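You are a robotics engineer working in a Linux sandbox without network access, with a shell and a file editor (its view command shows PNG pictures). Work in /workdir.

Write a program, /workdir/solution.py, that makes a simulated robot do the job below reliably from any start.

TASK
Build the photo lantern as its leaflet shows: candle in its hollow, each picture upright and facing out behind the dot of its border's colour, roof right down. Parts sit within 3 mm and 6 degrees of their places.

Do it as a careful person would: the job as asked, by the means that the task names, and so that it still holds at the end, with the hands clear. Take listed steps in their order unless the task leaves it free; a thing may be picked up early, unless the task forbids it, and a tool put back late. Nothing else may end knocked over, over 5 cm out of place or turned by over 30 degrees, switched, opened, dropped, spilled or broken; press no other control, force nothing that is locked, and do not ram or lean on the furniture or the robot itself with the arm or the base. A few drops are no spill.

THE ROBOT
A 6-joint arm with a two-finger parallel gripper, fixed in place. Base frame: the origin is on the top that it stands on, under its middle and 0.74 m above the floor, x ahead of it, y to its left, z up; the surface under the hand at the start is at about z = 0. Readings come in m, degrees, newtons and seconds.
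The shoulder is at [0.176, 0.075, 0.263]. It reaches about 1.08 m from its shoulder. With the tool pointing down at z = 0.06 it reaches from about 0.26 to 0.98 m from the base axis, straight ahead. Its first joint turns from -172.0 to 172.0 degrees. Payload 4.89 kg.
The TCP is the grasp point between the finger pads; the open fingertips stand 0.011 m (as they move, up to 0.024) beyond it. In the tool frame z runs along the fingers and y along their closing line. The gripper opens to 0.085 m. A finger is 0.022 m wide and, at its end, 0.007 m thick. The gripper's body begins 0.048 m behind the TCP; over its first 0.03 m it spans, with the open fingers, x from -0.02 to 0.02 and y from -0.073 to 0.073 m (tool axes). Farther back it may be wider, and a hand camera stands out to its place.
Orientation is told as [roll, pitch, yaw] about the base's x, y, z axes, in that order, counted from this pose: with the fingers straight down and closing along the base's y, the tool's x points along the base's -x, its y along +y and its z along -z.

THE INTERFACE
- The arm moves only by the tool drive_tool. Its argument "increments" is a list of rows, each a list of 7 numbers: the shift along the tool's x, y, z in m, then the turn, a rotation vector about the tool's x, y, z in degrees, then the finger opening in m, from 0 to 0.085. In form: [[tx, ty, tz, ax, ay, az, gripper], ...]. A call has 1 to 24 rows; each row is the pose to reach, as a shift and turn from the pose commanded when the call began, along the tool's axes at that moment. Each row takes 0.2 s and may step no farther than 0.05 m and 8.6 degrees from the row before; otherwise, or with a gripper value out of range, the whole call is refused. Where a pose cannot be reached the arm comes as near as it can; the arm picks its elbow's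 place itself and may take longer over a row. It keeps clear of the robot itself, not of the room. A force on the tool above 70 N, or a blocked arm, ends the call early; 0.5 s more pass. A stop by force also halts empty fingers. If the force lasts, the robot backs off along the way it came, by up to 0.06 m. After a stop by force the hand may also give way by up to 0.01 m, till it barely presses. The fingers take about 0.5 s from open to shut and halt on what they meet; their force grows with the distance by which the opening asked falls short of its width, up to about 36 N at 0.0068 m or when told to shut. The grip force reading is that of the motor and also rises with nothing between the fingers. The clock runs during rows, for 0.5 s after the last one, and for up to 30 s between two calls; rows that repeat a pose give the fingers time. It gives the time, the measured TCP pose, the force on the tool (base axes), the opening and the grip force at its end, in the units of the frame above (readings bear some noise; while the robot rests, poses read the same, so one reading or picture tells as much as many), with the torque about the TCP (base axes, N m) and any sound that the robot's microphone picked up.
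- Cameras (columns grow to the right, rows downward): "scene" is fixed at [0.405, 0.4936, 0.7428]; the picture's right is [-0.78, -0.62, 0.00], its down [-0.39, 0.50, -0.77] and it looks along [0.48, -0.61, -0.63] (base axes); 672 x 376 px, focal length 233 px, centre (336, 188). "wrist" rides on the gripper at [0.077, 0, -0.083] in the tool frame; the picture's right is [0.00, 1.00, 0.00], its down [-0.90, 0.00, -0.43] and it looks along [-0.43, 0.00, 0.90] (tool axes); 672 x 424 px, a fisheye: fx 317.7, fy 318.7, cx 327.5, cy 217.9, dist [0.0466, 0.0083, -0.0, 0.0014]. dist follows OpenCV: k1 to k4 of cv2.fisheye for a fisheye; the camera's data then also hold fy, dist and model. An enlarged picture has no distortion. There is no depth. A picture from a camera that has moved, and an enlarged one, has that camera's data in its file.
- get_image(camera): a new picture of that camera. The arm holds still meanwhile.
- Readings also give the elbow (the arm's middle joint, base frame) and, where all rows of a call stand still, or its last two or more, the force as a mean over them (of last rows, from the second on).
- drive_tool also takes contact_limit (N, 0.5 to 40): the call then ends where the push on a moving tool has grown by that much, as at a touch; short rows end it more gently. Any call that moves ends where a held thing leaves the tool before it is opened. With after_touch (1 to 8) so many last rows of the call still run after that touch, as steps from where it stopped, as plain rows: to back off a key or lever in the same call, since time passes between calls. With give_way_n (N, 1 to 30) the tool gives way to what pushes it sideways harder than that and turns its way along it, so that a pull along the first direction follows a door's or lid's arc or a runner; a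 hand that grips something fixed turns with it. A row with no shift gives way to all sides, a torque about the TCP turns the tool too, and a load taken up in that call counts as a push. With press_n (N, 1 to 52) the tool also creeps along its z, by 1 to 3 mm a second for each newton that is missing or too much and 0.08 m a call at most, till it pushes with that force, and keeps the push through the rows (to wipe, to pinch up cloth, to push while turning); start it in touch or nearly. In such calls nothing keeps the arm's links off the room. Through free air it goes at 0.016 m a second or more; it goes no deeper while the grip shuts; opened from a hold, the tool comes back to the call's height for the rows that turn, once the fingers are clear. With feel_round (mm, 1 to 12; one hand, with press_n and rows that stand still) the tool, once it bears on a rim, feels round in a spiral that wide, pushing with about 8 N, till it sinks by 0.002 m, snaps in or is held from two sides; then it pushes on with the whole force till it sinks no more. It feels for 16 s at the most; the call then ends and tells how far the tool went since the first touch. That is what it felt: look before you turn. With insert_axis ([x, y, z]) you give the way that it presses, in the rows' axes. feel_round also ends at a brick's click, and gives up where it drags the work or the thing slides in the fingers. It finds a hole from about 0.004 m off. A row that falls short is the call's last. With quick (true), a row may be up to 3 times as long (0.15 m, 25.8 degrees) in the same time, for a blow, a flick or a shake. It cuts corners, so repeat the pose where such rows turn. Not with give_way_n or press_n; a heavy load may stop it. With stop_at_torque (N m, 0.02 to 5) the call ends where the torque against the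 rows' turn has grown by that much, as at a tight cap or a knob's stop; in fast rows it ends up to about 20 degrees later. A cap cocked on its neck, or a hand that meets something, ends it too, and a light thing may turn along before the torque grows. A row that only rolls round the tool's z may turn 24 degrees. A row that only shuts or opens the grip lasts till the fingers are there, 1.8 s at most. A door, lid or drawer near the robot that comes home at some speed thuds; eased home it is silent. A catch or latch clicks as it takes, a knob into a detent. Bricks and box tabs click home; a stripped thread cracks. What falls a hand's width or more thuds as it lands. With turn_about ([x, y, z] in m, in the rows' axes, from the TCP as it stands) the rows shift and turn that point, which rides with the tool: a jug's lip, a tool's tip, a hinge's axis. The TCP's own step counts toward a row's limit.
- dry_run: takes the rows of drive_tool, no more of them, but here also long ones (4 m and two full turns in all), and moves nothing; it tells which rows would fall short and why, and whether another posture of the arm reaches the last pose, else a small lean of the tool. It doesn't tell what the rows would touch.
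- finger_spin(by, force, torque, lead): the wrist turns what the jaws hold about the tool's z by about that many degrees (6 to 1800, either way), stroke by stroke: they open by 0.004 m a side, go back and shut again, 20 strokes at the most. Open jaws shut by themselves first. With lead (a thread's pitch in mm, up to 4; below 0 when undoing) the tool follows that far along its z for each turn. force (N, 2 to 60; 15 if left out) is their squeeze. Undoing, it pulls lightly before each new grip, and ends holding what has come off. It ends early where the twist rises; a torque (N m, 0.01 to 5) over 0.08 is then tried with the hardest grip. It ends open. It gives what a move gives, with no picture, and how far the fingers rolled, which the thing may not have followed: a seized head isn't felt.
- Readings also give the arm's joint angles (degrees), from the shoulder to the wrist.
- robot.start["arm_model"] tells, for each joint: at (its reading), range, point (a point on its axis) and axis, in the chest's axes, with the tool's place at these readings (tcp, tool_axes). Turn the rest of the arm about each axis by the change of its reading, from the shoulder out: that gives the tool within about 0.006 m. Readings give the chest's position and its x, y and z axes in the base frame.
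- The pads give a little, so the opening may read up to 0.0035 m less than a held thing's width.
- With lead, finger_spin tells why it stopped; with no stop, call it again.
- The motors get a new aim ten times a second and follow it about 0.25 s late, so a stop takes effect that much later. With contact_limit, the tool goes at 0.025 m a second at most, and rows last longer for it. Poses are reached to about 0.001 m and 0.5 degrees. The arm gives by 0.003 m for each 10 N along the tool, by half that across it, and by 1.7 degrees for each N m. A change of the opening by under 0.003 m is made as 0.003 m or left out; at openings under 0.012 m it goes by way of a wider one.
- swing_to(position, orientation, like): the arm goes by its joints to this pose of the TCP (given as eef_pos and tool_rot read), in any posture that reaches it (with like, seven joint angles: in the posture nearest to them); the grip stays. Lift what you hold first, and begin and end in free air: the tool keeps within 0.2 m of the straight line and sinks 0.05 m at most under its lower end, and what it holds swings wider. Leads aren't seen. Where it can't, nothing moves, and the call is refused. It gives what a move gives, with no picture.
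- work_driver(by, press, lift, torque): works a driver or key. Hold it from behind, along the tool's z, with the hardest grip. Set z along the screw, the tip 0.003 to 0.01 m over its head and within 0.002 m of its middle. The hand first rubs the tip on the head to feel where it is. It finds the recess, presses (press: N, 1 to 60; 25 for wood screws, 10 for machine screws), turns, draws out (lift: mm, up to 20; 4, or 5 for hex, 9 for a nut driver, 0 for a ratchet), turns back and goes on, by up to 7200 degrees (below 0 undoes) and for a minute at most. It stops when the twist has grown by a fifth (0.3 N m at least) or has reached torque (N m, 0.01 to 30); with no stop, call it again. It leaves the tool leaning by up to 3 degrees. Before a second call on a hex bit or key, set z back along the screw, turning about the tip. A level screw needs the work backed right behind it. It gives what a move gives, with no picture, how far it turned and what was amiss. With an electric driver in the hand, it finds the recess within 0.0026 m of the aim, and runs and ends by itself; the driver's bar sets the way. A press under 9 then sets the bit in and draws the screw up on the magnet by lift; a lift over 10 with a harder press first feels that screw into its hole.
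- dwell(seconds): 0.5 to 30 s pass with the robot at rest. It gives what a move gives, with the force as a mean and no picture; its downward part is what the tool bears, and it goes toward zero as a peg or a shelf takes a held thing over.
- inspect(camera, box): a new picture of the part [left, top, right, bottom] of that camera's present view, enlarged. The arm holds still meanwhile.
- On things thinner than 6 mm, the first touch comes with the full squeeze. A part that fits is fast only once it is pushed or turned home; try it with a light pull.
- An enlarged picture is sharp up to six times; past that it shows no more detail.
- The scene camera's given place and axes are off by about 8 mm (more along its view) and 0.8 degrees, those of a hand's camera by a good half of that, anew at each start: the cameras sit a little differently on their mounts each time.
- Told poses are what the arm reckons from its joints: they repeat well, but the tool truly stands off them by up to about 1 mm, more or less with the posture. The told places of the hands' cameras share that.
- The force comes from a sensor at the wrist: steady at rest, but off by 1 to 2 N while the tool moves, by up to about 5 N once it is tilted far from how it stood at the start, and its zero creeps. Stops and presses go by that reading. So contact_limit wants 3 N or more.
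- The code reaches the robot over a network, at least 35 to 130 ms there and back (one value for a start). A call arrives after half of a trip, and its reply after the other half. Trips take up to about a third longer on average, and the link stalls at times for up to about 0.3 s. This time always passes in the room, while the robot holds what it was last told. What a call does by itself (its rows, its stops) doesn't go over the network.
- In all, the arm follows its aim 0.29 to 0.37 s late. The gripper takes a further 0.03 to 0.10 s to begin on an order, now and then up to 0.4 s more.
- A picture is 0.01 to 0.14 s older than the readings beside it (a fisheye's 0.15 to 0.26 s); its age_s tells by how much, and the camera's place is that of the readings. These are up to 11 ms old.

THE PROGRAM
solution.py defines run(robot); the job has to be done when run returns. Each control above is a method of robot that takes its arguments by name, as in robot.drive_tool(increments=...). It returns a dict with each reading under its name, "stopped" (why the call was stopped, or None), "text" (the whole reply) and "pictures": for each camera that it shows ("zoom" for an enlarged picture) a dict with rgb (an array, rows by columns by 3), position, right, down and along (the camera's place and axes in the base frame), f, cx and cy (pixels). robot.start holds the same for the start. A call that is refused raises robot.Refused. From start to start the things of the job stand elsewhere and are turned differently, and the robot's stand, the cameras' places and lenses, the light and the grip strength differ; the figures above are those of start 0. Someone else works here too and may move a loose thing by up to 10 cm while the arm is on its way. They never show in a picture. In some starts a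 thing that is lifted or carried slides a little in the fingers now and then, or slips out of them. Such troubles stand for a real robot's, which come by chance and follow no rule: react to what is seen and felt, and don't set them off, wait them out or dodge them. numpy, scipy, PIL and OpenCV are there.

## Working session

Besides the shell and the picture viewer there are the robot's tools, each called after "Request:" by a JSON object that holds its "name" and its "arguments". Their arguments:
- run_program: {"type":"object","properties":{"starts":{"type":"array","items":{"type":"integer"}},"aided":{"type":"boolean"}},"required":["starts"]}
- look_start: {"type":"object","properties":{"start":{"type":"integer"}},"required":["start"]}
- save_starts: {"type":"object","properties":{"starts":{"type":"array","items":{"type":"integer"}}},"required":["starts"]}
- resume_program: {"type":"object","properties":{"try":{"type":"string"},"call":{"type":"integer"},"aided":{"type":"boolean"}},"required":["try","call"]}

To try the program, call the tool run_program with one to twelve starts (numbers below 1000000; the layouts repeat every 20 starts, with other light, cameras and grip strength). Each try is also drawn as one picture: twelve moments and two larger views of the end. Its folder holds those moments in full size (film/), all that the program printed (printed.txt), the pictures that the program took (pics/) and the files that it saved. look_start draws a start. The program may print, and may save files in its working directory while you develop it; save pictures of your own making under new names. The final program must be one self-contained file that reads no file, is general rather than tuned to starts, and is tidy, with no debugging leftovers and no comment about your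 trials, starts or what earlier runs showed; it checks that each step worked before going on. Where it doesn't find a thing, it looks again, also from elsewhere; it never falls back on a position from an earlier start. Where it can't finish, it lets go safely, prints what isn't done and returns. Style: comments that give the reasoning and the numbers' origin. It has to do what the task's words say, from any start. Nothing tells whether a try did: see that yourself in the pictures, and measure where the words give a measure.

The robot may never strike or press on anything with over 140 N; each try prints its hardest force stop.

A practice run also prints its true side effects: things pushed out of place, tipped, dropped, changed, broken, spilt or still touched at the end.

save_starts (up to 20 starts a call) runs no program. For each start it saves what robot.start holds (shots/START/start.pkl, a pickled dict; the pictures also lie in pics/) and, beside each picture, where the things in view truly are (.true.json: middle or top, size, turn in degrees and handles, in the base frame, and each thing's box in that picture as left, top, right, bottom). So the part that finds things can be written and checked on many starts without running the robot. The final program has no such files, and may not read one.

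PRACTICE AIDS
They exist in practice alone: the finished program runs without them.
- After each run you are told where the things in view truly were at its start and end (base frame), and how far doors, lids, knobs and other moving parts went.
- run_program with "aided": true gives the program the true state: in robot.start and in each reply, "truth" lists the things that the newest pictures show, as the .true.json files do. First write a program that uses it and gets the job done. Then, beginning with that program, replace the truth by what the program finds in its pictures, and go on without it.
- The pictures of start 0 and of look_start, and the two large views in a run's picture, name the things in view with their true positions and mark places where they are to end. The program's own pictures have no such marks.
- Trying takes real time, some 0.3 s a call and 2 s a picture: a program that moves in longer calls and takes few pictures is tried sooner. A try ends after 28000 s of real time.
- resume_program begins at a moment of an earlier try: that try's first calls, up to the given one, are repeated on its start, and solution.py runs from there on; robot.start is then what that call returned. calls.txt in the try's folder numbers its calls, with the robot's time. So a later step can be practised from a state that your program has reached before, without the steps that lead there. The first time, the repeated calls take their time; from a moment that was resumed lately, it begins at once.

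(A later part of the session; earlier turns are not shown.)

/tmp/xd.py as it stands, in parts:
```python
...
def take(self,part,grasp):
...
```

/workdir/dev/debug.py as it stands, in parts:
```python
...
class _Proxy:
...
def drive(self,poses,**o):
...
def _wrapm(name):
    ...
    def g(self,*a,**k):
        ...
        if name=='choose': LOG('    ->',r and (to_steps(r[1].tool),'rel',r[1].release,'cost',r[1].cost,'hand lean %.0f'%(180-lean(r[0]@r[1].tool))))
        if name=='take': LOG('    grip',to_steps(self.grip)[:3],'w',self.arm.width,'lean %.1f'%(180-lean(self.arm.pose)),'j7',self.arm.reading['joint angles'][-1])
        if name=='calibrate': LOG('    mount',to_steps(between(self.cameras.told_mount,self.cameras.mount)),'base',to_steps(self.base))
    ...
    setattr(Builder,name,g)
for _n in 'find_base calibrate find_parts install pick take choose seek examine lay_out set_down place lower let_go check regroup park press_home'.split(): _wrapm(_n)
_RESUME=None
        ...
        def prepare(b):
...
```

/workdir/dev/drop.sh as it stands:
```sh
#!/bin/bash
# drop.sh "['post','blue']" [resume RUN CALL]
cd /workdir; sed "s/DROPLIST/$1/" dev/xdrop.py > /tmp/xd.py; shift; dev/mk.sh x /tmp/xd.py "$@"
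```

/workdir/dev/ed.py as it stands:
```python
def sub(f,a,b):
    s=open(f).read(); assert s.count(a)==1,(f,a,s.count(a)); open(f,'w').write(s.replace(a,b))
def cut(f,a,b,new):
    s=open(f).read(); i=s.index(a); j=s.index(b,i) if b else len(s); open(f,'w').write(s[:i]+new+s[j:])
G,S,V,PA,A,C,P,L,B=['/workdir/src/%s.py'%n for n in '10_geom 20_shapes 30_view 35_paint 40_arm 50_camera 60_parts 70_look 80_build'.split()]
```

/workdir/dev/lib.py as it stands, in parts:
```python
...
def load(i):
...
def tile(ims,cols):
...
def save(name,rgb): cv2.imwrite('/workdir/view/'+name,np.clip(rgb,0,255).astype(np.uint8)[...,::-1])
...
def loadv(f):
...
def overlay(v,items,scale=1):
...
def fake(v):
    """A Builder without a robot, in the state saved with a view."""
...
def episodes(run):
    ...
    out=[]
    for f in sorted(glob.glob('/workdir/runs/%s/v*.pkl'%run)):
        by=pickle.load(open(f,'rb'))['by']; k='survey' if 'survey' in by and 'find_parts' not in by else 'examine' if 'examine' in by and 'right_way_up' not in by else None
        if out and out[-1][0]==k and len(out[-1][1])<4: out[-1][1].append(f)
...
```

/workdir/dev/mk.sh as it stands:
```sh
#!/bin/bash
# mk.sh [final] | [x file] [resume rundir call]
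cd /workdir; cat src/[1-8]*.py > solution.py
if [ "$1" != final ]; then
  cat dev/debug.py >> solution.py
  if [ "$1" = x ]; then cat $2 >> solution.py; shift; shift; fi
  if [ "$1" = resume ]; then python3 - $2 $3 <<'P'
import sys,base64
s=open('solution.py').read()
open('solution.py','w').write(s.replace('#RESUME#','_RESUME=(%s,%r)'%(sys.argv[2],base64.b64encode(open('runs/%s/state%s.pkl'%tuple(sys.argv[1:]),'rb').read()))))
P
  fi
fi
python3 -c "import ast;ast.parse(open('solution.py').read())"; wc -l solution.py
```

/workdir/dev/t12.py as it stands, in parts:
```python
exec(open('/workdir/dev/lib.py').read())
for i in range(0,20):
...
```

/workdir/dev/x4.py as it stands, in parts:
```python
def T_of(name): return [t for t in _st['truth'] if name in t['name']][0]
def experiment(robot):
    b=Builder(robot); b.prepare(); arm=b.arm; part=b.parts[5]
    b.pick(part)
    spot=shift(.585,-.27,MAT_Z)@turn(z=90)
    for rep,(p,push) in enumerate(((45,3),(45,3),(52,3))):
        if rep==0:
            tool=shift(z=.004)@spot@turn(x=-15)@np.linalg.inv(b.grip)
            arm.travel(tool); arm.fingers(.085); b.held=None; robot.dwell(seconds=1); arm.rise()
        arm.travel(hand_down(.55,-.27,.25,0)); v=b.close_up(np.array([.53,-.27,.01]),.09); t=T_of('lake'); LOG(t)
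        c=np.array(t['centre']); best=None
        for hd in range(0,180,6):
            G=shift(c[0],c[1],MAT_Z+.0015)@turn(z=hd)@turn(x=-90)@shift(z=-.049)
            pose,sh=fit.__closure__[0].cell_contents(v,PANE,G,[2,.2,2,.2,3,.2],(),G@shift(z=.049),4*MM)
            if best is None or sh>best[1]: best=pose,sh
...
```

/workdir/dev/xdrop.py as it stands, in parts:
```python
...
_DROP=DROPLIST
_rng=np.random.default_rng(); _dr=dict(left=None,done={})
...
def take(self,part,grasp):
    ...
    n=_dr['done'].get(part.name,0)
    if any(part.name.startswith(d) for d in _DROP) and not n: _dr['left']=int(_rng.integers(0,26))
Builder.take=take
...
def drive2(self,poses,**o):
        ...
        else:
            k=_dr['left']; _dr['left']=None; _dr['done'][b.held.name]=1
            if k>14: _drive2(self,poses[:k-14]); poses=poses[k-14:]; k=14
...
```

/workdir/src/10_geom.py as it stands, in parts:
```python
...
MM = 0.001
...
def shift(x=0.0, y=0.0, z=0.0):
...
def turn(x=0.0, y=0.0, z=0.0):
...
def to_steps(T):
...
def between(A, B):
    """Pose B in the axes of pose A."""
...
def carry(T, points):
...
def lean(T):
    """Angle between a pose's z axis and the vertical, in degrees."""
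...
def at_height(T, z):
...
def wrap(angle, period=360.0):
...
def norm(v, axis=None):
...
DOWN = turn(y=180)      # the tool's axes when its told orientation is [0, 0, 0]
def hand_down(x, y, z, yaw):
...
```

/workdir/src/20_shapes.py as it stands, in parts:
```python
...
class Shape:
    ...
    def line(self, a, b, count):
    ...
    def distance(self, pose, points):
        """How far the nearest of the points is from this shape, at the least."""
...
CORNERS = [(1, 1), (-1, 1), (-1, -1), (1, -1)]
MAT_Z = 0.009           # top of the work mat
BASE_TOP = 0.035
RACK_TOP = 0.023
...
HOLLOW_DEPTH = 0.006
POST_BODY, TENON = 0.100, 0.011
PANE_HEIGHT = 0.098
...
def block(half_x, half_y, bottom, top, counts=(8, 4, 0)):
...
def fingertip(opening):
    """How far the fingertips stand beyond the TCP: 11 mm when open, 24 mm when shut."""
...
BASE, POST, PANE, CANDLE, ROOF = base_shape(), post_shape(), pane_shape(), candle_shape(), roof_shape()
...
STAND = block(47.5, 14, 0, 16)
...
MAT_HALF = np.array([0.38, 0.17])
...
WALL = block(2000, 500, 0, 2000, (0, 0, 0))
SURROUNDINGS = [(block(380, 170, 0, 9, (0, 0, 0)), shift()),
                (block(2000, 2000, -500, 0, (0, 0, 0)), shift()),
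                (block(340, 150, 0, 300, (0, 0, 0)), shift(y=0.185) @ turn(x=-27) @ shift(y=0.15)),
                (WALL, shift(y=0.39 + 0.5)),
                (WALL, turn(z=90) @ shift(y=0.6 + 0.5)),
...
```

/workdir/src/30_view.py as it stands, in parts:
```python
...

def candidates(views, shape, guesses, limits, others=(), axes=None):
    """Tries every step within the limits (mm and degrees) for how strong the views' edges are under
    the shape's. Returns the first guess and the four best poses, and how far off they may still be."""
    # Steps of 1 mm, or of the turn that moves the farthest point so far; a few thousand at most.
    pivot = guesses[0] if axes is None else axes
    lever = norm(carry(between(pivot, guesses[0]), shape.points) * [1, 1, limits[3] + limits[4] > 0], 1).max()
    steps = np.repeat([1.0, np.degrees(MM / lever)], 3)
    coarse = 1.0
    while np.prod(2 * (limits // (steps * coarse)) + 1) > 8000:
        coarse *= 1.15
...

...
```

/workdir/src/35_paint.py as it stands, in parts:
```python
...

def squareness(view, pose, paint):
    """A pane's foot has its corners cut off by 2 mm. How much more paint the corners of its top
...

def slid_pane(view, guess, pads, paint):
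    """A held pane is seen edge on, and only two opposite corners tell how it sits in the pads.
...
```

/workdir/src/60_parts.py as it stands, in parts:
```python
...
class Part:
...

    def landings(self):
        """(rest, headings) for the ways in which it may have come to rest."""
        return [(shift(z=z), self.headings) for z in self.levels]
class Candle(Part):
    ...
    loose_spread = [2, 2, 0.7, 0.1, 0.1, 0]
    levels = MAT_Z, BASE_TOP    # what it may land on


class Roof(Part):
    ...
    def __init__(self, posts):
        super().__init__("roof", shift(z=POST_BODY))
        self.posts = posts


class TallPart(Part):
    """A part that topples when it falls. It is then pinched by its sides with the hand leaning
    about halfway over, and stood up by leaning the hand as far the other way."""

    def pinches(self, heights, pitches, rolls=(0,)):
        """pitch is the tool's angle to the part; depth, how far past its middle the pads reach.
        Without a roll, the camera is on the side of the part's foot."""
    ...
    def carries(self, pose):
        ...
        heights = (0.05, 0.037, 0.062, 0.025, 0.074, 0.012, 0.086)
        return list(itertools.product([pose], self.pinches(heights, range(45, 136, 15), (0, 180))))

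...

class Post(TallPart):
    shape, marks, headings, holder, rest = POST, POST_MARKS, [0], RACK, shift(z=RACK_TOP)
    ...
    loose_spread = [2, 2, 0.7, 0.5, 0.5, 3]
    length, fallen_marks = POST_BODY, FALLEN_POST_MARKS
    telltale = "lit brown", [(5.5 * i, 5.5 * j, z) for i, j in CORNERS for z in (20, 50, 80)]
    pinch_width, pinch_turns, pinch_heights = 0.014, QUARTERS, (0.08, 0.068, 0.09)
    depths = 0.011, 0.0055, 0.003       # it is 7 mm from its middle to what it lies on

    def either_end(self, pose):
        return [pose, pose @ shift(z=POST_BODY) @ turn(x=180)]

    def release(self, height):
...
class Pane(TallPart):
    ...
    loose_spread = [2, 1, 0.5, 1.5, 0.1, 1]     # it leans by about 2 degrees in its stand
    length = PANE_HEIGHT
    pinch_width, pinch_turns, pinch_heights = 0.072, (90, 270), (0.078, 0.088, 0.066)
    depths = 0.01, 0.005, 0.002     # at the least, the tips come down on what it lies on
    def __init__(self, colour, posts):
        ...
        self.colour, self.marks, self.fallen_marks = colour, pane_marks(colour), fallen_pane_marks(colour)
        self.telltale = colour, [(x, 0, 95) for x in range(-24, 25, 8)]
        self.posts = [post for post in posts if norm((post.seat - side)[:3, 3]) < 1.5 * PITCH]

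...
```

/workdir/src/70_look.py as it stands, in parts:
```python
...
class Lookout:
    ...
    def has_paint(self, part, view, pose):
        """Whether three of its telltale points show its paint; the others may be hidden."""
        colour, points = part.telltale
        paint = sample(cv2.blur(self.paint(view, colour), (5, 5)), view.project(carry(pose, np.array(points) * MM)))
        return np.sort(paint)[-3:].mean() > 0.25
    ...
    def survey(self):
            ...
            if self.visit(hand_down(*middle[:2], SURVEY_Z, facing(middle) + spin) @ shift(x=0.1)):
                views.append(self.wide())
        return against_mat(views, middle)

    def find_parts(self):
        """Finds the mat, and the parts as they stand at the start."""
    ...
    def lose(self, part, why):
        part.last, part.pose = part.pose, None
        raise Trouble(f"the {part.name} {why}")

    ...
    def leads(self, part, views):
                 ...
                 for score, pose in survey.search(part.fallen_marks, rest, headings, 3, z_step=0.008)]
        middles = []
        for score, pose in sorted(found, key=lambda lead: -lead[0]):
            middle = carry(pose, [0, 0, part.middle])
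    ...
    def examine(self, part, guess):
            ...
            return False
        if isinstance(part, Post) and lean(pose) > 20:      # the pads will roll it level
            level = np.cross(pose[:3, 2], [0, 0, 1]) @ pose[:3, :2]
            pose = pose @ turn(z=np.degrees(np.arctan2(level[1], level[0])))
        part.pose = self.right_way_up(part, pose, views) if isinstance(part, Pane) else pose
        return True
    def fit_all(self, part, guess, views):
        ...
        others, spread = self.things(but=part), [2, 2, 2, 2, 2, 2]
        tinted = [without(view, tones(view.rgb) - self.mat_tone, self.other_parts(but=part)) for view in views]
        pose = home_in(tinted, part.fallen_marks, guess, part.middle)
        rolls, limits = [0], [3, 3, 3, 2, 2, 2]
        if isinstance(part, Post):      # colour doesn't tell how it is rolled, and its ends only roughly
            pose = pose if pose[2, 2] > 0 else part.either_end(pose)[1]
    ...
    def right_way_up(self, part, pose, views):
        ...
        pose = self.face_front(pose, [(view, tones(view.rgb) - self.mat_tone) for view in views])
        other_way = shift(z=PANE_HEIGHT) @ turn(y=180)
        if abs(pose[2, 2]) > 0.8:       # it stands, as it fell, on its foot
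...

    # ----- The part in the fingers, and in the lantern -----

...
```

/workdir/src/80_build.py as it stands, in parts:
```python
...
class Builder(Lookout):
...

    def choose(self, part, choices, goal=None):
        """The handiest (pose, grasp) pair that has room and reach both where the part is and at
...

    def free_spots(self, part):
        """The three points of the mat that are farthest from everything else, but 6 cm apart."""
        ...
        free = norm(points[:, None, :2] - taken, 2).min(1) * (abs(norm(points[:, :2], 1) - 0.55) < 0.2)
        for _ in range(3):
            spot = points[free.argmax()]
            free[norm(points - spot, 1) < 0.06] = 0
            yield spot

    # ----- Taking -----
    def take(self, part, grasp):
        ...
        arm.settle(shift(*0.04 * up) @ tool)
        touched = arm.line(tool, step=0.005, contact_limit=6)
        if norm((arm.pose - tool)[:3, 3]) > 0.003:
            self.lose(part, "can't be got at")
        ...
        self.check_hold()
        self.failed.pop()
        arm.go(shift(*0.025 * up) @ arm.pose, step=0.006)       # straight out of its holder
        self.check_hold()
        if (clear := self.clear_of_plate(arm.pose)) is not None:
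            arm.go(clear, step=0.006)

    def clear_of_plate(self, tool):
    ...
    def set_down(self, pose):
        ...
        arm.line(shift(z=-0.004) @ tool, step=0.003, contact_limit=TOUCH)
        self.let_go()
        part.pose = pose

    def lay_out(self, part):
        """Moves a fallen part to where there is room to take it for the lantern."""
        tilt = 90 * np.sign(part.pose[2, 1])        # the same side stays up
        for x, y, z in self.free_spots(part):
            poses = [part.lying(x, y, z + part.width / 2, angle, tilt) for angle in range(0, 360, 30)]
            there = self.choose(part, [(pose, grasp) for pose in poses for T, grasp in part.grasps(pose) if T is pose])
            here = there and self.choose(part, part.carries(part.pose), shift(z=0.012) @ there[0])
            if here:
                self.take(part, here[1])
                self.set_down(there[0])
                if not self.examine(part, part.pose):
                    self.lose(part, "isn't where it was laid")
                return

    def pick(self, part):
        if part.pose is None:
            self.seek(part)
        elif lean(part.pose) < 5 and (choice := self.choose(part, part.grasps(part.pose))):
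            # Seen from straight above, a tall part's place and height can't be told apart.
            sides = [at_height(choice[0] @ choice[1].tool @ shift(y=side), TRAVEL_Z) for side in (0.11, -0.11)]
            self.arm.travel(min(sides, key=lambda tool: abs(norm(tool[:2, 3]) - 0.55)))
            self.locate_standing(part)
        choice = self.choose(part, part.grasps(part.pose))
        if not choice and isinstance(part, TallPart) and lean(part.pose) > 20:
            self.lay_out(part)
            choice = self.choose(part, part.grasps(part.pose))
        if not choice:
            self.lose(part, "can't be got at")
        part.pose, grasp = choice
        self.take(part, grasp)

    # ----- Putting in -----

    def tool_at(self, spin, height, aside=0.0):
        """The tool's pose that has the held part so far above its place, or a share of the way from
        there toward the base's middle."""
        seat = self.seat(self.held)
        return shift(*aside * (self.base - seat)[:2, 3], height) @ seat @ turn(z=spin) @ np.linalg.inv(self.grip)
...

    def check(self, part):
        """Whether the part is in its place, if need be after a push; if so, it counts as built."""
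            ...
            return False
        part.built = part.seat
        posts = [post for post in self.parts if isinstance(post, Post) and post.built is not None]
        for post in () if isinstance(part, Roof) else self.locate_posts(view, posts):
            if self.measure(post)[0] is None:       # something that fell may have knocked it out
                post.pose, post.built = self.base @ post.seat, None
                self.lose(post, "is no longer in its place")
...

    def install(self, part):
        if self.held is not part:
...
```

```bash
cd /workdir && cat > /tmp/e.py <<'E'
exec(open('/workdir/dev/lib.py').read())
import collections
ims=[]
for r,name,t0 in ('042_start113','blue pane',0),('042_start114','green pane',0):
    fs=sorted(glob.glob('/workdir/runs/%s/v*.pkl'%r))
    f=[f for f in fs if 'right_way_up' in pickle.load(open(f,'rb'))['by']][-1]
    v=loadv(f); b=fake(v); p=[p for p in b.parts if p.name==name][0]
    i=fs.index(f); views=[loadv(g) for g in fs[i-4:i] if 'examine' in pickle.load(open(g,'rb'))['by']]
    pose,share=b.fit_all(p,v.d['guess'],views); pose=b.face_front(pose,[(w,tones(w.rgb)-b.mat_tone) for w in views])
    print(r,share,to_steps(pose),lean(pose)); pickle.dump((f,name,pose),open('/tmp/%s.pkl'%r,'wb'))
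    rows=[]
    for _,g in p.carries(pose):
        tool=pose@g.tool
        if 180-lean(tool)>MAX_LEAN: continue
        th,su=b.room(tool,g.opening,but=p); rows.append((th*1000,su*1000,180-lean(tool),g.pads[2,3]*1000,g.cost,b.awkwardness(tool,g.opening,p)))
    rows=np.array(sorted(rows,key=lambda r:-min(r[0],r[1]+1.5))); print(rows[:8],len(rows),np.isfinite(rows[:,5]).sum())
    ims+= [cv2.resize(overlay(w,[(PANE,pose,())]+[(s,T,()) for s,T in b.things(but=p) if s in(STAND,RACK)]),(420,420)) for w in (views[0],views[1],v)]
save('a.png',tile(ims,3))
E
python3 /tmp/e.py
```

```text
042_start113 0.8260869565217391 [ 370.99 -313.94   30.79   70.85  -62.32  -22.89] 93.50186826058167
[[-5.21 -0.54 28.42 25.   13.     inf]
 [-5.72 -4.49 26.6  25.    5.     inf]
 [-5.84 -1.17 26.6  25.   13.     inf]
 [-5.84 -1.17 26.6  25.   13.     inf]
 [-6.03 -2.3  36.4  50.    8.     inf]
 [-6.06 -4.47 28.42 86.   12.2    inf]
 [-6.06 -4.47 28.42 86.   12.2    inf]
 [-6.23 -4.02 36.4  50.    5.     inf]] 252 0
042_start114 0.8615384615384616 [ 252.65 -594.99   27.95  -62.23  110.86  127.2 ] 89.96936368424237
[[ 6.1  -3.63 29.42 86.    7.2    inf]
 [ 6.1  -3.63 29.42 86.    7.2    inf]
 [-0.48 -3.63 29.42 74.    4.8    inf]
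 [-0.48 -3.63 29.42 74.    4.8    inf]
 [ 2.09 -3.67 29.42 12.    7.6    inf]
 [ 2.09 -3.67 29.42 12.    7.6    inf]
 [ 8.57 -3.97 32.7  86.    7.2    inf]
 [ 8.57 -3.97 32.7  86.    7.2    inf]] 294 0
```

View /workdir/view/a.png

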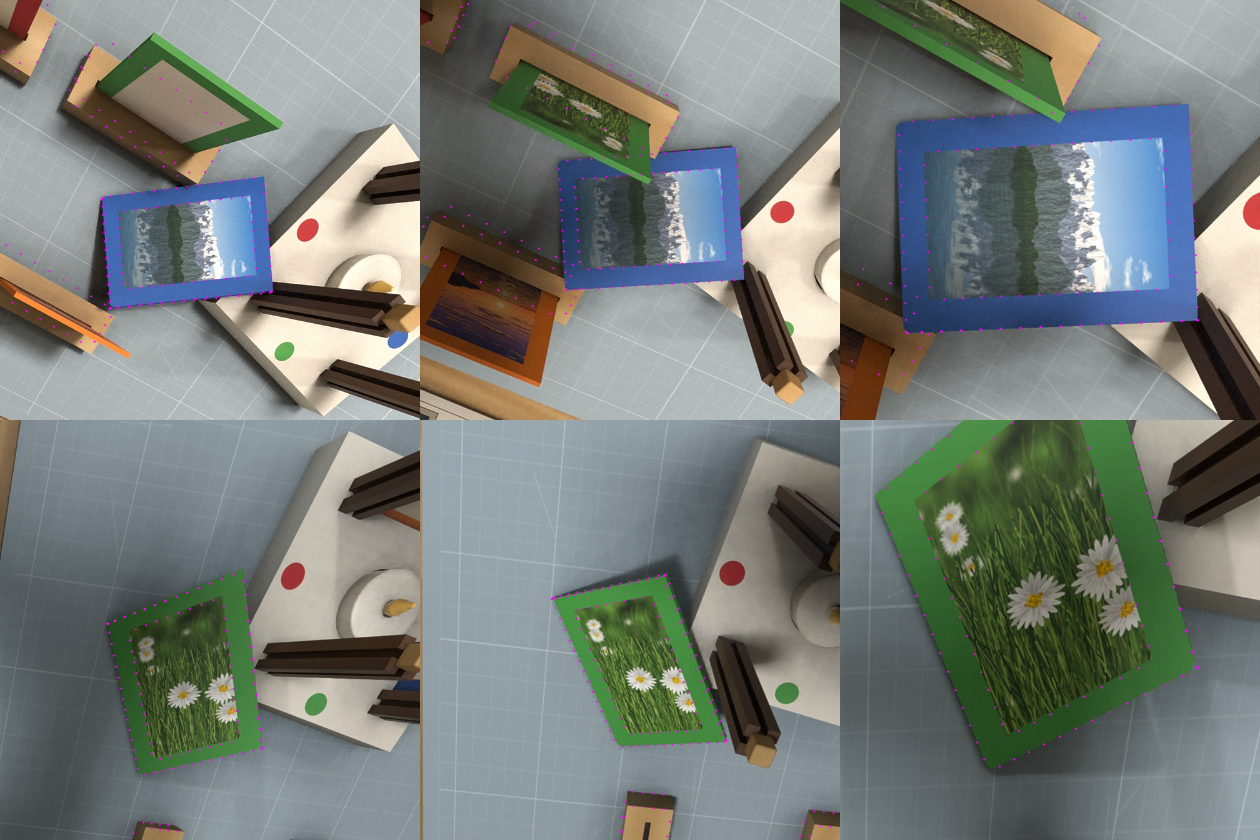

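```bash
cd /workdir && cat > /tmp/p.py <<'E'
exec(open('/workdir/dev/ed.py').read())
# ---- shapes: name the leaflet
sub(S,'''SURROUNDINGS = [(block(380, 170, 0, 9, (0, 0, 0)), shift()),
                (block(2000, 2000, -500, 0, (0, 0, 0)), shift()),
                (block(340, 150, 0, 300, (0, 0, 0)), shift(y=0.185) @ turn(x=-27) @ shift(y=0.15)),
''','''LEAFLET, LEAFLET_POSE = block(340, 150, 0, 300, (0, 0, 0)), shift(y=0.185) @ turn(x=-27) @ shift(y=0.15)
SURROUNDINGS = [(block(380, 170, 0, 9, (0, 0, 0)), shift()),
                (block(2000, 2000, -500, 0, (0, 0, 0)), shift()),
                (LEAFLET, LEAFLET_POSE),
''')
# ---- candidates: a coarser first step if asked
sub(V,'def candidates(views, shape, guesses, limits, others=(), axes=None):','def candidates(views, shape, guesses, limits, others=(), axes=None, coarse=1.0):')
sub(V,'''    # Steps of 1 mm, or of the turn that moves the farthest point so far; a few thousand at most.
''','''    # Steps of `coarse` mm, or of the turn that moves the farthest point so far; a few thousand at most.
''')
sub(V,'''    coarse = 1.0
    while np.prod''','''    while np.prod''')
# ---- squareness
cut(PA,'def squareness(','def slid_pane','''def squareness(view, pose, paint, others):
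    """A pane's foot has its corners cut off by 2 mm. How much more paint the corners of its top
    have than those of its foot: above 0 if this pose is the right way up, below 0 if not."""
    _, front, height = between(pose, view.pose)[:3, 3] / MM
    ends = []
    for z, beyond in (97.5, height > 98), (0.5, height < 0):
        face = 1.5 * np.sign(front) * (-1 if beyond else 1)     # the one that makes the outline there
        corners = carry(pose, np.array([(x, face, z) for x in (-35.5, 35.5)]) * MM)
        ends.append(np.where(view.shows(corners, others, 0), sample(paint, view.project(corners)), 0.5).mean())
    return ends[0] - ends[1]


''')
# ---- parts
cut(P,'    def landings(self):\n        """(rest','class TallPart','''    def tipped(self, tilt, floor=MAT_Z):
        """Its pose when it is tipped over so far and touches a floor, with its middle over the origin."""
        T = turn(x=tilt) @ shift(z=-self.middle)
        return shift(z=floor - carry(T, self.shape.points)[:, 2].min()) @ T

    def landings(self, step=8):
        """(rest, headings) for the ways in which it may have come to rest."""
        return ([(shift(z=z), self.headings) for z in self.levels]
                + [(self.tipped(*fall), range(0, 360, step)) for fall in self.falls])

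    def telltale(self, pose):
        """The paint and points that tell it from a like outline."""
        return self.fallen_marks[0][::2]


class SquatPart(Part):
    """A part that drops back on its foot from a tilt of 60 degrees. When it has tipped farther, it is
    taken by its round waist, turned to less than that and let go."""

    def carries(self, pose):
        for spin, pitch, roll in itertools.product((90, 270), self.waist_pitches, (0, 180)):
            pads = turn(z=spin) @ shift(z=self.waist)
            tool = pads @ DOWN @ turn(y=-pitch) @ shift(z=0.009 - fingertip(self.waist_width)) @ turn(z=roll)
            yield pose, Grasp(tool, pads, self.waist_width, self.opening, 0, 0)


class Candle(SquatPart):
    shape, marks, fallen_marks, headings = CANDLE, CANDLE_MARKS, FALLEN_CANDLE_MARKS, [0]
    middle, size = 0.012, 0.035     # for aiming close-ups: a height on it, and their half width
    width, opening = 0.038, 0.056
    grip_height = 0.030         # leaves the fingertips 8 mm up, clear of the 6 mm deep hollow's rim
    grip_turns = seat_turns = range(0, 360, 30)
    entry = HOLLOW_DEPTH        # how far above its seat it first meets the lantern
    loose_spread = [2, 2, 0.7, 0.1, 0.1, 0]
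    levels = MAT_Z, BASE_TOP, BASE_TOP - HOLLOW_DEPTH       # what it may land on, on its foot
    falls = list(itertools.product((90, 136), levels))      # (tilt, floor): on its rim, or on rim and flame
    waist, waist_width, waist_pitches = 0.008, 0.038, range(45, 136, 15)

    def telltale(self, pose):
        """The empty hollow has its outline, but no flame. Upside down, it hides the flame."""
        return ("yellow", FLAME) if lean(pose) < 110 else ("white", ring(13, 0))


class Roof(SquatPart):
    shape, marks, fallen_marks, headings = ROOF, ROOF_MARKS, ROOF_MARKS, range(0, 90, 5)
    middle, size = 0.03, 0.075
    width, opening = 0.032, 0.054
    grip_height, top = 0.062, 0.067
    grip_turns = seat_turns = QUARTERS
    entry = TENON
    loose_spread = [2, 2, 0.7, 0.1, 0.1, 1]
    held_limits, held_spread = [4, 0, 16, 0, 8, 10], [1.5, 0.5, 2, 1.5, 2, 3]    # its round knob can spin
    levels = MAT_Z, 0.03, BASE_TOP + POST_BODY + TENON
    falls = [(tilt, MAT_Z) for tilt in (25, 60, 90, 127)]       # propped up, on an edge, on edge and knob
    waist, waist_width, waist_pitches = 0.048, 0.030, (75, 90)      # the knob's neck, or just its lip

    def __init__(self, posts):
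        super().__init__("roof", shift(z=POST_BODY))
        self.posts = posts


''')
sub(P,'''    about halfway over, and stood up by leaning the hand as far the other way."""
''','''    about halfway over, and stood up by leaning the hand as far the other way."""

    falls = [(90, BASE_TOP)] + [(tilt, MAT_Z) for tilt in (90, 76, 56, 32)]
''')
cut(P,'        return list(itertools.product([pose], self.pinches(heights','class Post','''        return itertools.product([pose], self.pinches(heights, range(45, 136, 15), (0, 180)))


''')
sub(P,'''    length, fallen_marks = POST_BODY, FALLEN_POST_MARKS
    telltale = "lit brown", [(5.5 * i, 5.5 * j, z) for i, j in CORNERS for z in (20, 50, 80)]
''','''    levels, fallen_marks = (RACK_TOP, BASE_TOP), FALLEN_POST_MARKS
''')
sub(P,'''    def either_end(self, pose):
        return [pose, pose @''','''    def telltale(self, pose):
        return "lit brown", [(5.5 * i, 5.5 * j, z) for i, j in CORNERS for z in (20, 50, 80)]

    def either_end(self, pose):
        return [pose, pose @''')
sub(P,'    length = PANE_HEIGHT\n','    levels = MAT_Z, BASE_TOP\n')
sub(P,'''        self.telltale = colour, [(x, 0, 95) for x in range(-24, 25, 8)]
''','')
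sub(P,'''    def either_end(self, pose):
        return [pose]
''','''    def telltale(self, pose):
        return self.colour, [(x, 0, 95) for x in range(-24, 25, 8)]

    def either_end(self, pose):
        return [pose]
''')
sub(P,'''
    def telltale(self, pose):
        """The paint and points that tell it from a like outline."""
        return self.fallen_marks[0][::2]
''','')
sub(P,'''        super().__init__("roof", shift(z=POST_BODY))
        self.posts = posts
''','''        super().__init__("roof", shift(z=POST_BODY))
        self.posts = posts

    def telltale(self, pose):
        return "teal", frame(47, 15)
''')
sub(P,'''        """The empty hollow has its outline, but no flame. Upside down, it hides the flame."""''','''        """The paint and points that tell it from a like outline, such as the empty hollow's."""''')
sub(P,'''if lean(pose) < 110 else ("white", ring(13, 0))''','''if lean(pose) < 110 else ("white", ring(13, 0))     # the flame is underneath''')
# ---- looking
sub(L,'colour, points = part.telltale\n','colour, points = part.telltale(pose)\n')
sub(L,'''                views.append(self.wide())
        return against_mat''','''                views.append(self.wide())
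                if self.mat is not None:        # the leaflet's drawings have the parts' colours
                    views[-1].blockers.append((LEAFLET, self.mat @ LEAFLET_POSE))
        return against_mat''')
sub(L,'''        middles = []
        for score, pose in sorted''','''        if isinstance(part, Candle):        # on the base it is white on white, and scores next to nothing
            found.append((0.2, self.base))
        middles = []
        for score, pose in sorted''')
sub(L,'''        if isinstance(part, Post) and lean(pose) > 20:      # the pads will roll it level
            level = np.cross(pose[:3, 2], [0, 0, 1]) @ pose[:3, :2]
            pose = pose @ turn(z=np.degrees(np.arctan2(level[1], level[0])))
''','''        if lean(pose) > 20 and not isinstance(part, Pane):      # its x axis is to be level
            level = np.cross(pose[:3, 2], [0, 0, 1]) @ pose[:3, :2]
            roll = np.degrees(np.arctan2(level[1], level[0]))       # the pads will roll a post to that
            pose = pose @ turn(z=roll - wrap(roll, 90) if isinstance(part, Roof) else roll)
''')
sub(L,'''        tinted = [without(view, tones(view.rgb) - self.mat_tone, self.other_parts(but=part)) for view in views]
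        pose = home_in(tinted, part.fallen_marks, guess, part.middle)
        rolls, limits = [0], [3, 3, 3, 2, 2, 2]
''','''        if isinstance(part, Candle):        # only its edges tell how it lies, anywhere as wide as the base
            rests = [shift(*guess[:2, 3]) @ turn(z=angle) @ rest for rest, angles in part.landings(20) for angle in angles]
            pose = candidates(views, CANDLE, rests, [51, 51, 0, 0, 0, 0], others, shift(), coarse=3)[0][1]
            rolls, limits = [0], [3, 3, 4, 15, 15, 0]
        else:
            tinted = [without(view, tones(view.rgb) - self.mat_tone, self.other_parts(but=part)) for view in views]
            pose = home_in(tinted, part.fallen_marks, guess, part.middle)
            rolls, limits = [0], [3, 3, 3, 2, 2, 2]
''')
cut(L,'        other_way = shift(z=PANE_HEIGHT)','    # ----- The part in the fingers','''        middle, up = carry(pose, [0, 0, PANE_HEIGHT / 2]), np.sign(pose[2, 1]) * pose[:3, 1]
        # The camera's view is widest along the closing line, so that is turned toward the pane.
        tools = [hand_down(*(middle + side * 0.2 * up)[:2], 0.24, np.degrees(np.arctan2(up[1], up[0])) + spin)
                 @ shift(x=-0.077) for side in (1, -1) for spin in (90, -90)]
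        any(self.visit(tool) for tool in tools)
        view, others = self.close_up(middle, 0.068), self.things(but=part)
        seen, _ = match(view, PANE, [pose], [2, 0, 2, 0, 0, 0], [1, 1, 1, 1, 1, 1], others)
        right = squareness(view, seen, self.paint(view, part.colour), others) > 0
        return pose if right else pose @ shift(z=PANE_HEIGHT) @ turn(y=180)

''')
# ---- building
cut(B,'    def choose(self','    def free_spots','''    def choose(self, part, choices, goals=None):
        """The handiest (pose, grasp) pair that has room and reach both where the part is and at one of
        the goals, or else at its seat; with that goal's key. None if there is no such pair."""
        options = []
        for pose, grasp in choices:
            tool = pose @ grasp.tool
            cost = self.awkwardness(tool, grasp.opening, part) + grasp.cost
            cost += sum(30 for failed in self.failed if norm(to_steps(between(failed, tool))) < 25)
            if cost < np.inf:
                ways = self.ways_to(goals or self.seats(part, grasp), part, grasp)
                options += [(cost + ways[0][0], pose, grasp, ways)] if ways else []
        options.sort(key=lambda option: option[0])
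        for margin, (_, pose, grasp, ways) in itertools.product((1, 0.5, 0.2, 0), options[:24]):
            self.arm.opening = grasp.opening
            for _, key, tool in ways if self.can_reach(pose @ grasp.tool, margin) else ():
                if self.can_reach(tool, margin):
                    return pose, grasp, key
        return None

''')
sub(B,'''        touched = arm.line(tool, step=0.005, contact_limit=6)
''','''        empty = arm.reading["force"][2]
        touched = arm.line(tool, step=0.005, contact_limit=6)
''')
sub(B,'''        self.failed.pop()
        arm.go(shift(*0.025 * up) @ arm.pose, step=0.006)       # straight out of its holder
        self.check_hold()
''','''        arm.go(shift(*0.025 * up) @ arm.pose, step=0.006)       # straight out of its holder
        self.check_hold()
        self.load = empty - arm.reading["force"][2]
        self.failed.pop()
''')
cut(B,'        self.let_go()\n        part.pose = pose\n','    # ----- Putting in','''        self.let_go()
        part.last, part.pose = pose, None

    def lay_out(self, part):
        """Moves a fallen part to open mat, so that it can be taken for the lantern. Returns whether it could."""
        side = np.sign(part.pose[2, 1])     # the same side stays up
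        tilts = [90] if isinstance(part, TallPart) else [45, 90][:1 + (lean(part.pose) > 110)]
        for tilt, spot in itertools.product(tilts, self.free_spots(part)):
            poses = [shift(*spot) @ turn(z=angle) @ part.tipped(side * tilt) for angle in range(0, 360, 30)]
            if isinstance(part, TallPart):
                there = self.choose(part, [(T, grasp) for pose in poses for T, grasp in part.grasps(pose) if T is pose])
                poses = [there[0]] if there else []
            goals = dict(enumerate(shift(z=0.012) @ pose for pose in poses))
            if goals and (choice := self.choose(part, part.carries(part.pose), goals)):
                self.take(part, choice[1])
                self.set_down(poses[choice[2]])
                return True
        return False

    def drag(self, part):
        """Slides a hemmed-in part toward open mat, under a light push of the shut fingers."""
        arm, points, things = self.arm, carry(part.pose, part.shape.points), self.things(but=part)
        middle = points.mean(0)

        def hindrance(way):
            gaps = [min(shape.distance(pose, points + k * way) for shape, pose in things) for k in (0.2, 0.4, 0.7, 1)]
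            outside = max(abs(carry(np.linalg.inv(self.mat), middle + way)[:2]) - MAT_HALF + 0.05)
            return sum(max(0, 0.02 - gap) + 3 * max(0, -gap) for gap in gaps) + 2 * max(0, outside)

        way = min(ring(0.06, 0, 24), key=hindrance)
        options = []
        for height, yaw, pitch in itertools.product((0.05, 0.03, 0.07), range(0, 360, 30), (0, 20, -20)):
            tool = hand_down(*carry(part.pose, [0, 0, height]), yaw) @ turn(y=pitch) @ shift(z=-fingertip(0) - 0.008)
            options.append((sum(self.awkwardness(T, 0, part) for T in (tool, shift(*way) @ tool)), tool))
        arm.opening = 0
        for cost, tool in sorted(options, key=lambda option: option[0])[:12]:
            if cost < np.inf and arm.spin_to(tool, [shift(*way) @ tool]) is not None:
                arm.travel(shift(z=0.025) @ tool)
                arm.line(shift(z=-0.015) @ tool, step=0.003, contact_limit=4)
                arm.drive([shift(*way * k / 20) @ arm.pose for k in range(1, 21)], press_n=5)
                arm.go(shift(z=0.05) @ arm.pose, step=0.015)
                part.last, part.pose = shift(*way) @ part.pose, None
                return True
        return False

    def pick(self, part):
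        if part.pose is not None and lean(part.pose) < 5 and (choice := self.choose(part, part.grasps(part.pose))):
            # Seen from straight above, a tall part's place and height can't be told apart.
            sides = [at_height(choice[0] @ choice[1].tool @ shift(y=side), TRAVEL_Z) for side in (0.11, -0.11)]
            self.arm.travel(min(sides, key=lambda tool: abs(norm(tool[:2, 3]) - 0.55)))
            self.locate_standing(part)
        for _ in range(4):
            if part.pose is None:
                self.seek(part)
            if choice := self.choose(part, part.grasps(part.pose)):
                part.pose, grasp, _ = choice
                return self.take(part, grasp)
            if lean(part.pose) < 20 or not (self.lay_out(part) or self.drag(part)):
                break
        self.lose(part, "can't be got at")

''')
sub(B,'''        for _ in range(3):
            spot = points[free.argmax()]
            free[norm(points - spot, 1) < 0.06] = 0
            yield spot
''','''        for _ in range(3):
            spot = points[free.argmax()]
            free[norm(points - spot, 1) < 0.06] = 0
            yield spot[:2]
''')
sub(L,'''        part.last, part.pose = part.pose, None
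        raise''','''        if part.pose is not None:
            part.last, part.pose = part.pose, None
        raise''')
cut(B,'    def check(self, part):','    def install','''    def strays(self, view, posts):
        """Those of the posts that neither this view nor further ones show where they stood."""
        return [post for post in self.locate_posts(view, posts) if self.measure(post)[0] is None]

    def check(self, part):
        """Whether the part is in its place, if need be after a push; if so, it counts as built."""
        view, miss = self.measure(part)
        if view and isinstance(part, Pane):     # one that has missed a groove forces that post aside
            view.blockers.append((PANE, self.seat(part) @ shift(z=miss[2] * MM)))
            if self.strays(view, part.posts):
                return False
        if view and miss[2] > 2 and part.top:
            self.press_home(part, miss[2] * MM)
            view, miss = self.measure(part)
        if not view or norm(miss[:3]) > 3 or norm(miss[3:]) > 6:        # the task's tolerances
            return False
        posts = [post for post in self.parts if isinstance(post, Post) and post.built is not None]
        part.built = part.seat
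        for post in self.strays(view, [post for post in posts + [part] * isinstance(part, Post) if post not in part.posts]):
            post.pose, post.built = self.base @ post.seat, None     # something that fell may have knocked it out
            self.lose(post, "is no longer in its place")
        return True

''')
sub(B,'''        posts = [post for post in self.parts if isinstance(post, Post) and post.built is not None]
        part.built = part.seat
        for post in self.strays(view, [post for post in posts + [part] * isinstance(part, Post) if post not in part.posts]):
''','''        part.built = part.seat
        posts = [post for post in self.parts if isinstance(post, Post) and post.built is not None]
        for post in self.strays(view, [post for post in posts if post not in part.posts]):
''')
D='/workdir/dev/debug.py'
sub(D,"'j7',self.arm.reading['joint angles'][-1])","'j7',self.arm.reading['joint angles'][-1],'load %.1f'%getattr(self,'load',0))")
sub(D,"lay_out set_down","lay_out drag set_down")
E
python3 /tmp/p.py && dev/mk.sh final && cat src/60_parts.py | sed -n 1,110p
```

```text
1778 solution.py

# ---------------------------------------------------------------------------------------------
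# The parts: how each is found, held and put in.
# ---------------------------------------------------------------------------------------------

QUARTERS = (0, 90, 180, 270)

# tool and pads are in the part's axes; pads is where they touch it, with y along their closing
# line. release is how far above its seat the part has to be let go, since the hand is in the way.
Grasp = namedtuple("Grasp", "tool pads width opening release cost")


class Part:
    holder = None               # the shape of what it stands in at first
    rest = shift(z=MAT_Z)       # how it stands, but for its place and heading
    posts = ()                  # the posts that guide it in
    pitches = (0, 12, -12, 24, -24)     # how the hand may lean between the pads
    # How far it may have moved in the fingers, at most and as a rule (mm and degrees, pads' axes).
    # Flat pads fix all but a slide across or along them and a turn between them.
    held_limits, held_spread = [6, 0, 16, 0, 6, 0], [1.5, 0.5, 2, 0.4, 1.5, 0.5]
    top = None                  # how high it is, if it may be pushed there
    check_from = 0              # where it is checked from, in multiples of its way from the base's middle

    def __init__(self, name, seat):
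        self.name = name
        self.seat = seat        # its place, in the base's axes
        self.pose = None        # where it is while loose, as long as that is known
        self.last = None        # where it was when it got lost
        self.home = None        # where it stood at first
        self.built = None       # where it was last seen in the lantern, in the base's axes

    def grasps(self, pose):
        """(pose, grasp) pairs by which it can be put in its place."""
        pads = [turn(z=spin) @ shift(z=self.grip_height) for spin in self.grip_turns]
        return [(pose, Grasp(T @ DOWN @ turn(y=pitch), T, self.width, self.opening, 0, 0))
                for T, pitch in itertools.product(pads, self.pitches)]

    def tipped(self, tilt, floor=MAT_Z):
        """Its pose when it is tipped over so far and touches a floor, with its middle over the origin."""
        T = turn(x=tilt) @ shift(z=-self.middle)
        return shift(z=floor - carry(T, self.shape.points)[:, 2].min()) @ T

    def landings(self, step=8):
        """(rest, headings) for the ways in which it may have come to rest."""
        return ([(shift(z=z), self.headings) for z in self.levels]
                + [(self.tipped(*fall), range(0, 360, step)) for fall in self.falls])


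class SquatPart(Part):
    """A part that drops back on its foot from a tilt of 60 degrees. When it has tipped farther, it is
    taken by its round waist, turned to less than that and let go."""

    def carries(self, pose):
        for spin, pitch, roll in itertools.product((90, 270), self.waist_pitches, (0, 180)):
            pads = turn(z=spin) @ shift(z=self.waist)
            tool = pads @ DOWN @ turn(y=-pitch) @ shift(z=0.009 - fingertip(self.waist_width)) @ turn(z=roll)
            yield pose, Grasp(tool, pads, self.waist_width, self.opening, 0, 0)


class Candle(SquatPart):
    shape, marks, fallen_marks, headings = CANDLE, CANDLE_MARKS, FALLEN_CANDLE_MARKS, [0]
    middle, size = 0.012, 0.035     # for aiming close-ups: a height on it, and their half width
    width, opening = 0.038, 0.056
    grip_height = 0.030         # leaves the fingertips 8 mm up, clear of the 6 mm deep hollow's rim
    grip_turns = seat_turns = range(0, 360, 30)
    entry = HOLLOW_DEPTH        # how far above its seat it first meets the lantern
    loose_spread = [2, 2, 0.7, 0.1, 0.1, 0]
    levels = MAT_Z, BASE_TOP, BASE_TOP - HOLLOW_DEPTH       # what it may land on, on its foot
    falls = list(itertools.product((90, 136), levels))      # (tilt, floor): on its rim, or on rim and flame
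    waist, waist_width, waist_pitches = 0.008, 0.038, range(45, 136, 15)

    def telltale(self, pose):
        """The paint and points that tell it from a like outline, such as the empty hollow's."""
        return ("yellow", FLAME) if lean(pose) < 110 else ("white", ring(13, 0))     # the flame is underneath


class Roof(SquatPart):
    shape, marks, fallen_marks, headings = ROOF, ROOF_MARKS, ROOF_MARKS, range(0, 90, 5)
    middle, size = 0.03, 0.075
    width, opening = 0.032, 0.054
    grip_height, top = 0.062, 0.067
    grip_turns = seat_turns = QUARTERS
    entry = TENON
    loose_spread = [2, 2, 0.7, 0.1, 0.1, 1]
    held_limits, held_spread = [4, 0, 16, 0, 8, 10], [1.5, 0.5, 2, 1.5, 2, 3]    # its round knob can spin
    levels = MAT_Z, 0.03, BASE_TOP + POST_BODY + TENON
    falls = [(tilt, MAT_Z) for tilt in (25, 60, 90, 127)]       # propped up, on an edge, on edge and knob
    waist, waist_width, waist_pitches = 0.048, 0.030, (75, 90)      # the knob's neck, or just its lip

    def __init__(self, posts):
        super().__init__("roof", shift(z=POST_BODY))
        self.posts = posts

    def telltale(self, pose):
        return "teal", frame(47, 15)


class TallPart(Part):
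    """A part that topples when it falls. It is then pinched by its sides with the hand leaning
    about halfway over, and stood up by leaning the hand as far the other way."""

    falls = [(90, BASE_TOP)] + [(tilt, MAT_Z) for tilt in (90, 76, 56, 32)]

    def pinches(self, heights, pitches, rolls=(0,)):
        """pitch is the tool's angle to the part; depth, how far past its middle the pads reach.
        Without a roll, the camera is on the side of the part's foot."""
        width, opening = self.pinch_width, self.pinch_width + 0.01
        for spin, height, pitch, depth, roll in itertools.product(self.pinch_turns, heights, pitches, self.depths, rolls):
            pads = turn(z=spin) @ shift(z=height)
            corner = shift(x=0.011 * np.sign(90 - pitch), z=-fingertip(width))      # the pads' lowest
```

```bash
cd /workdir && cat > /tmp/p.py <<'E'
exec(open('/workdir/dev/ed.py').read())
X='/workdir/dev/xdrop.py'
sub(X,"if any(part.name.startswith(d) for d in _DROP) and not n: _dr['left']=int(_rng.integers(0,26))",
      "if n<_DROP.get(part.name.replace(' pane',''),0) and sys._getframe(1).f_code.co_name=='pick': _dr['left']=int(_rng.integers(*_DROP.get('rows',(3,18))))")
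sub(X,"_dr['done'][b.held.name]=1","_dr['done'][b.held.name]=_dr['done'].get(b.held.name,0)+1")
open(X,'a').write('''
def experiment(robot):
    b=Builder(robot); b.prepare(); same=[]
    if 'only' in _DROP:
        b.missing=lambda:[p for p in b.parts if p.built is None and p.name.replace(' pane','') in _DROP['only']]
    for k in range(60):
        try:
            if k: b.regroup()
            b.build(); print('ALL DONE'); break
        except (Trouble,robot.Refused,ValueError) as e:
            print(e); same=(same if 'left the tool' not in str(e) else [])+[str(e)]
            if same.count(str(e))>=3: print('GAVE UP'); break
''')
sub('/workdir/dev/st.sh','lay_out \\|','lay_out \\|drag \\|')
E
python3 /tmp/p.py; dev/drop.sh "{'candle':5,'only':['candle'],'rows':(6,14)}"
```

```text
1946 solution.py
```

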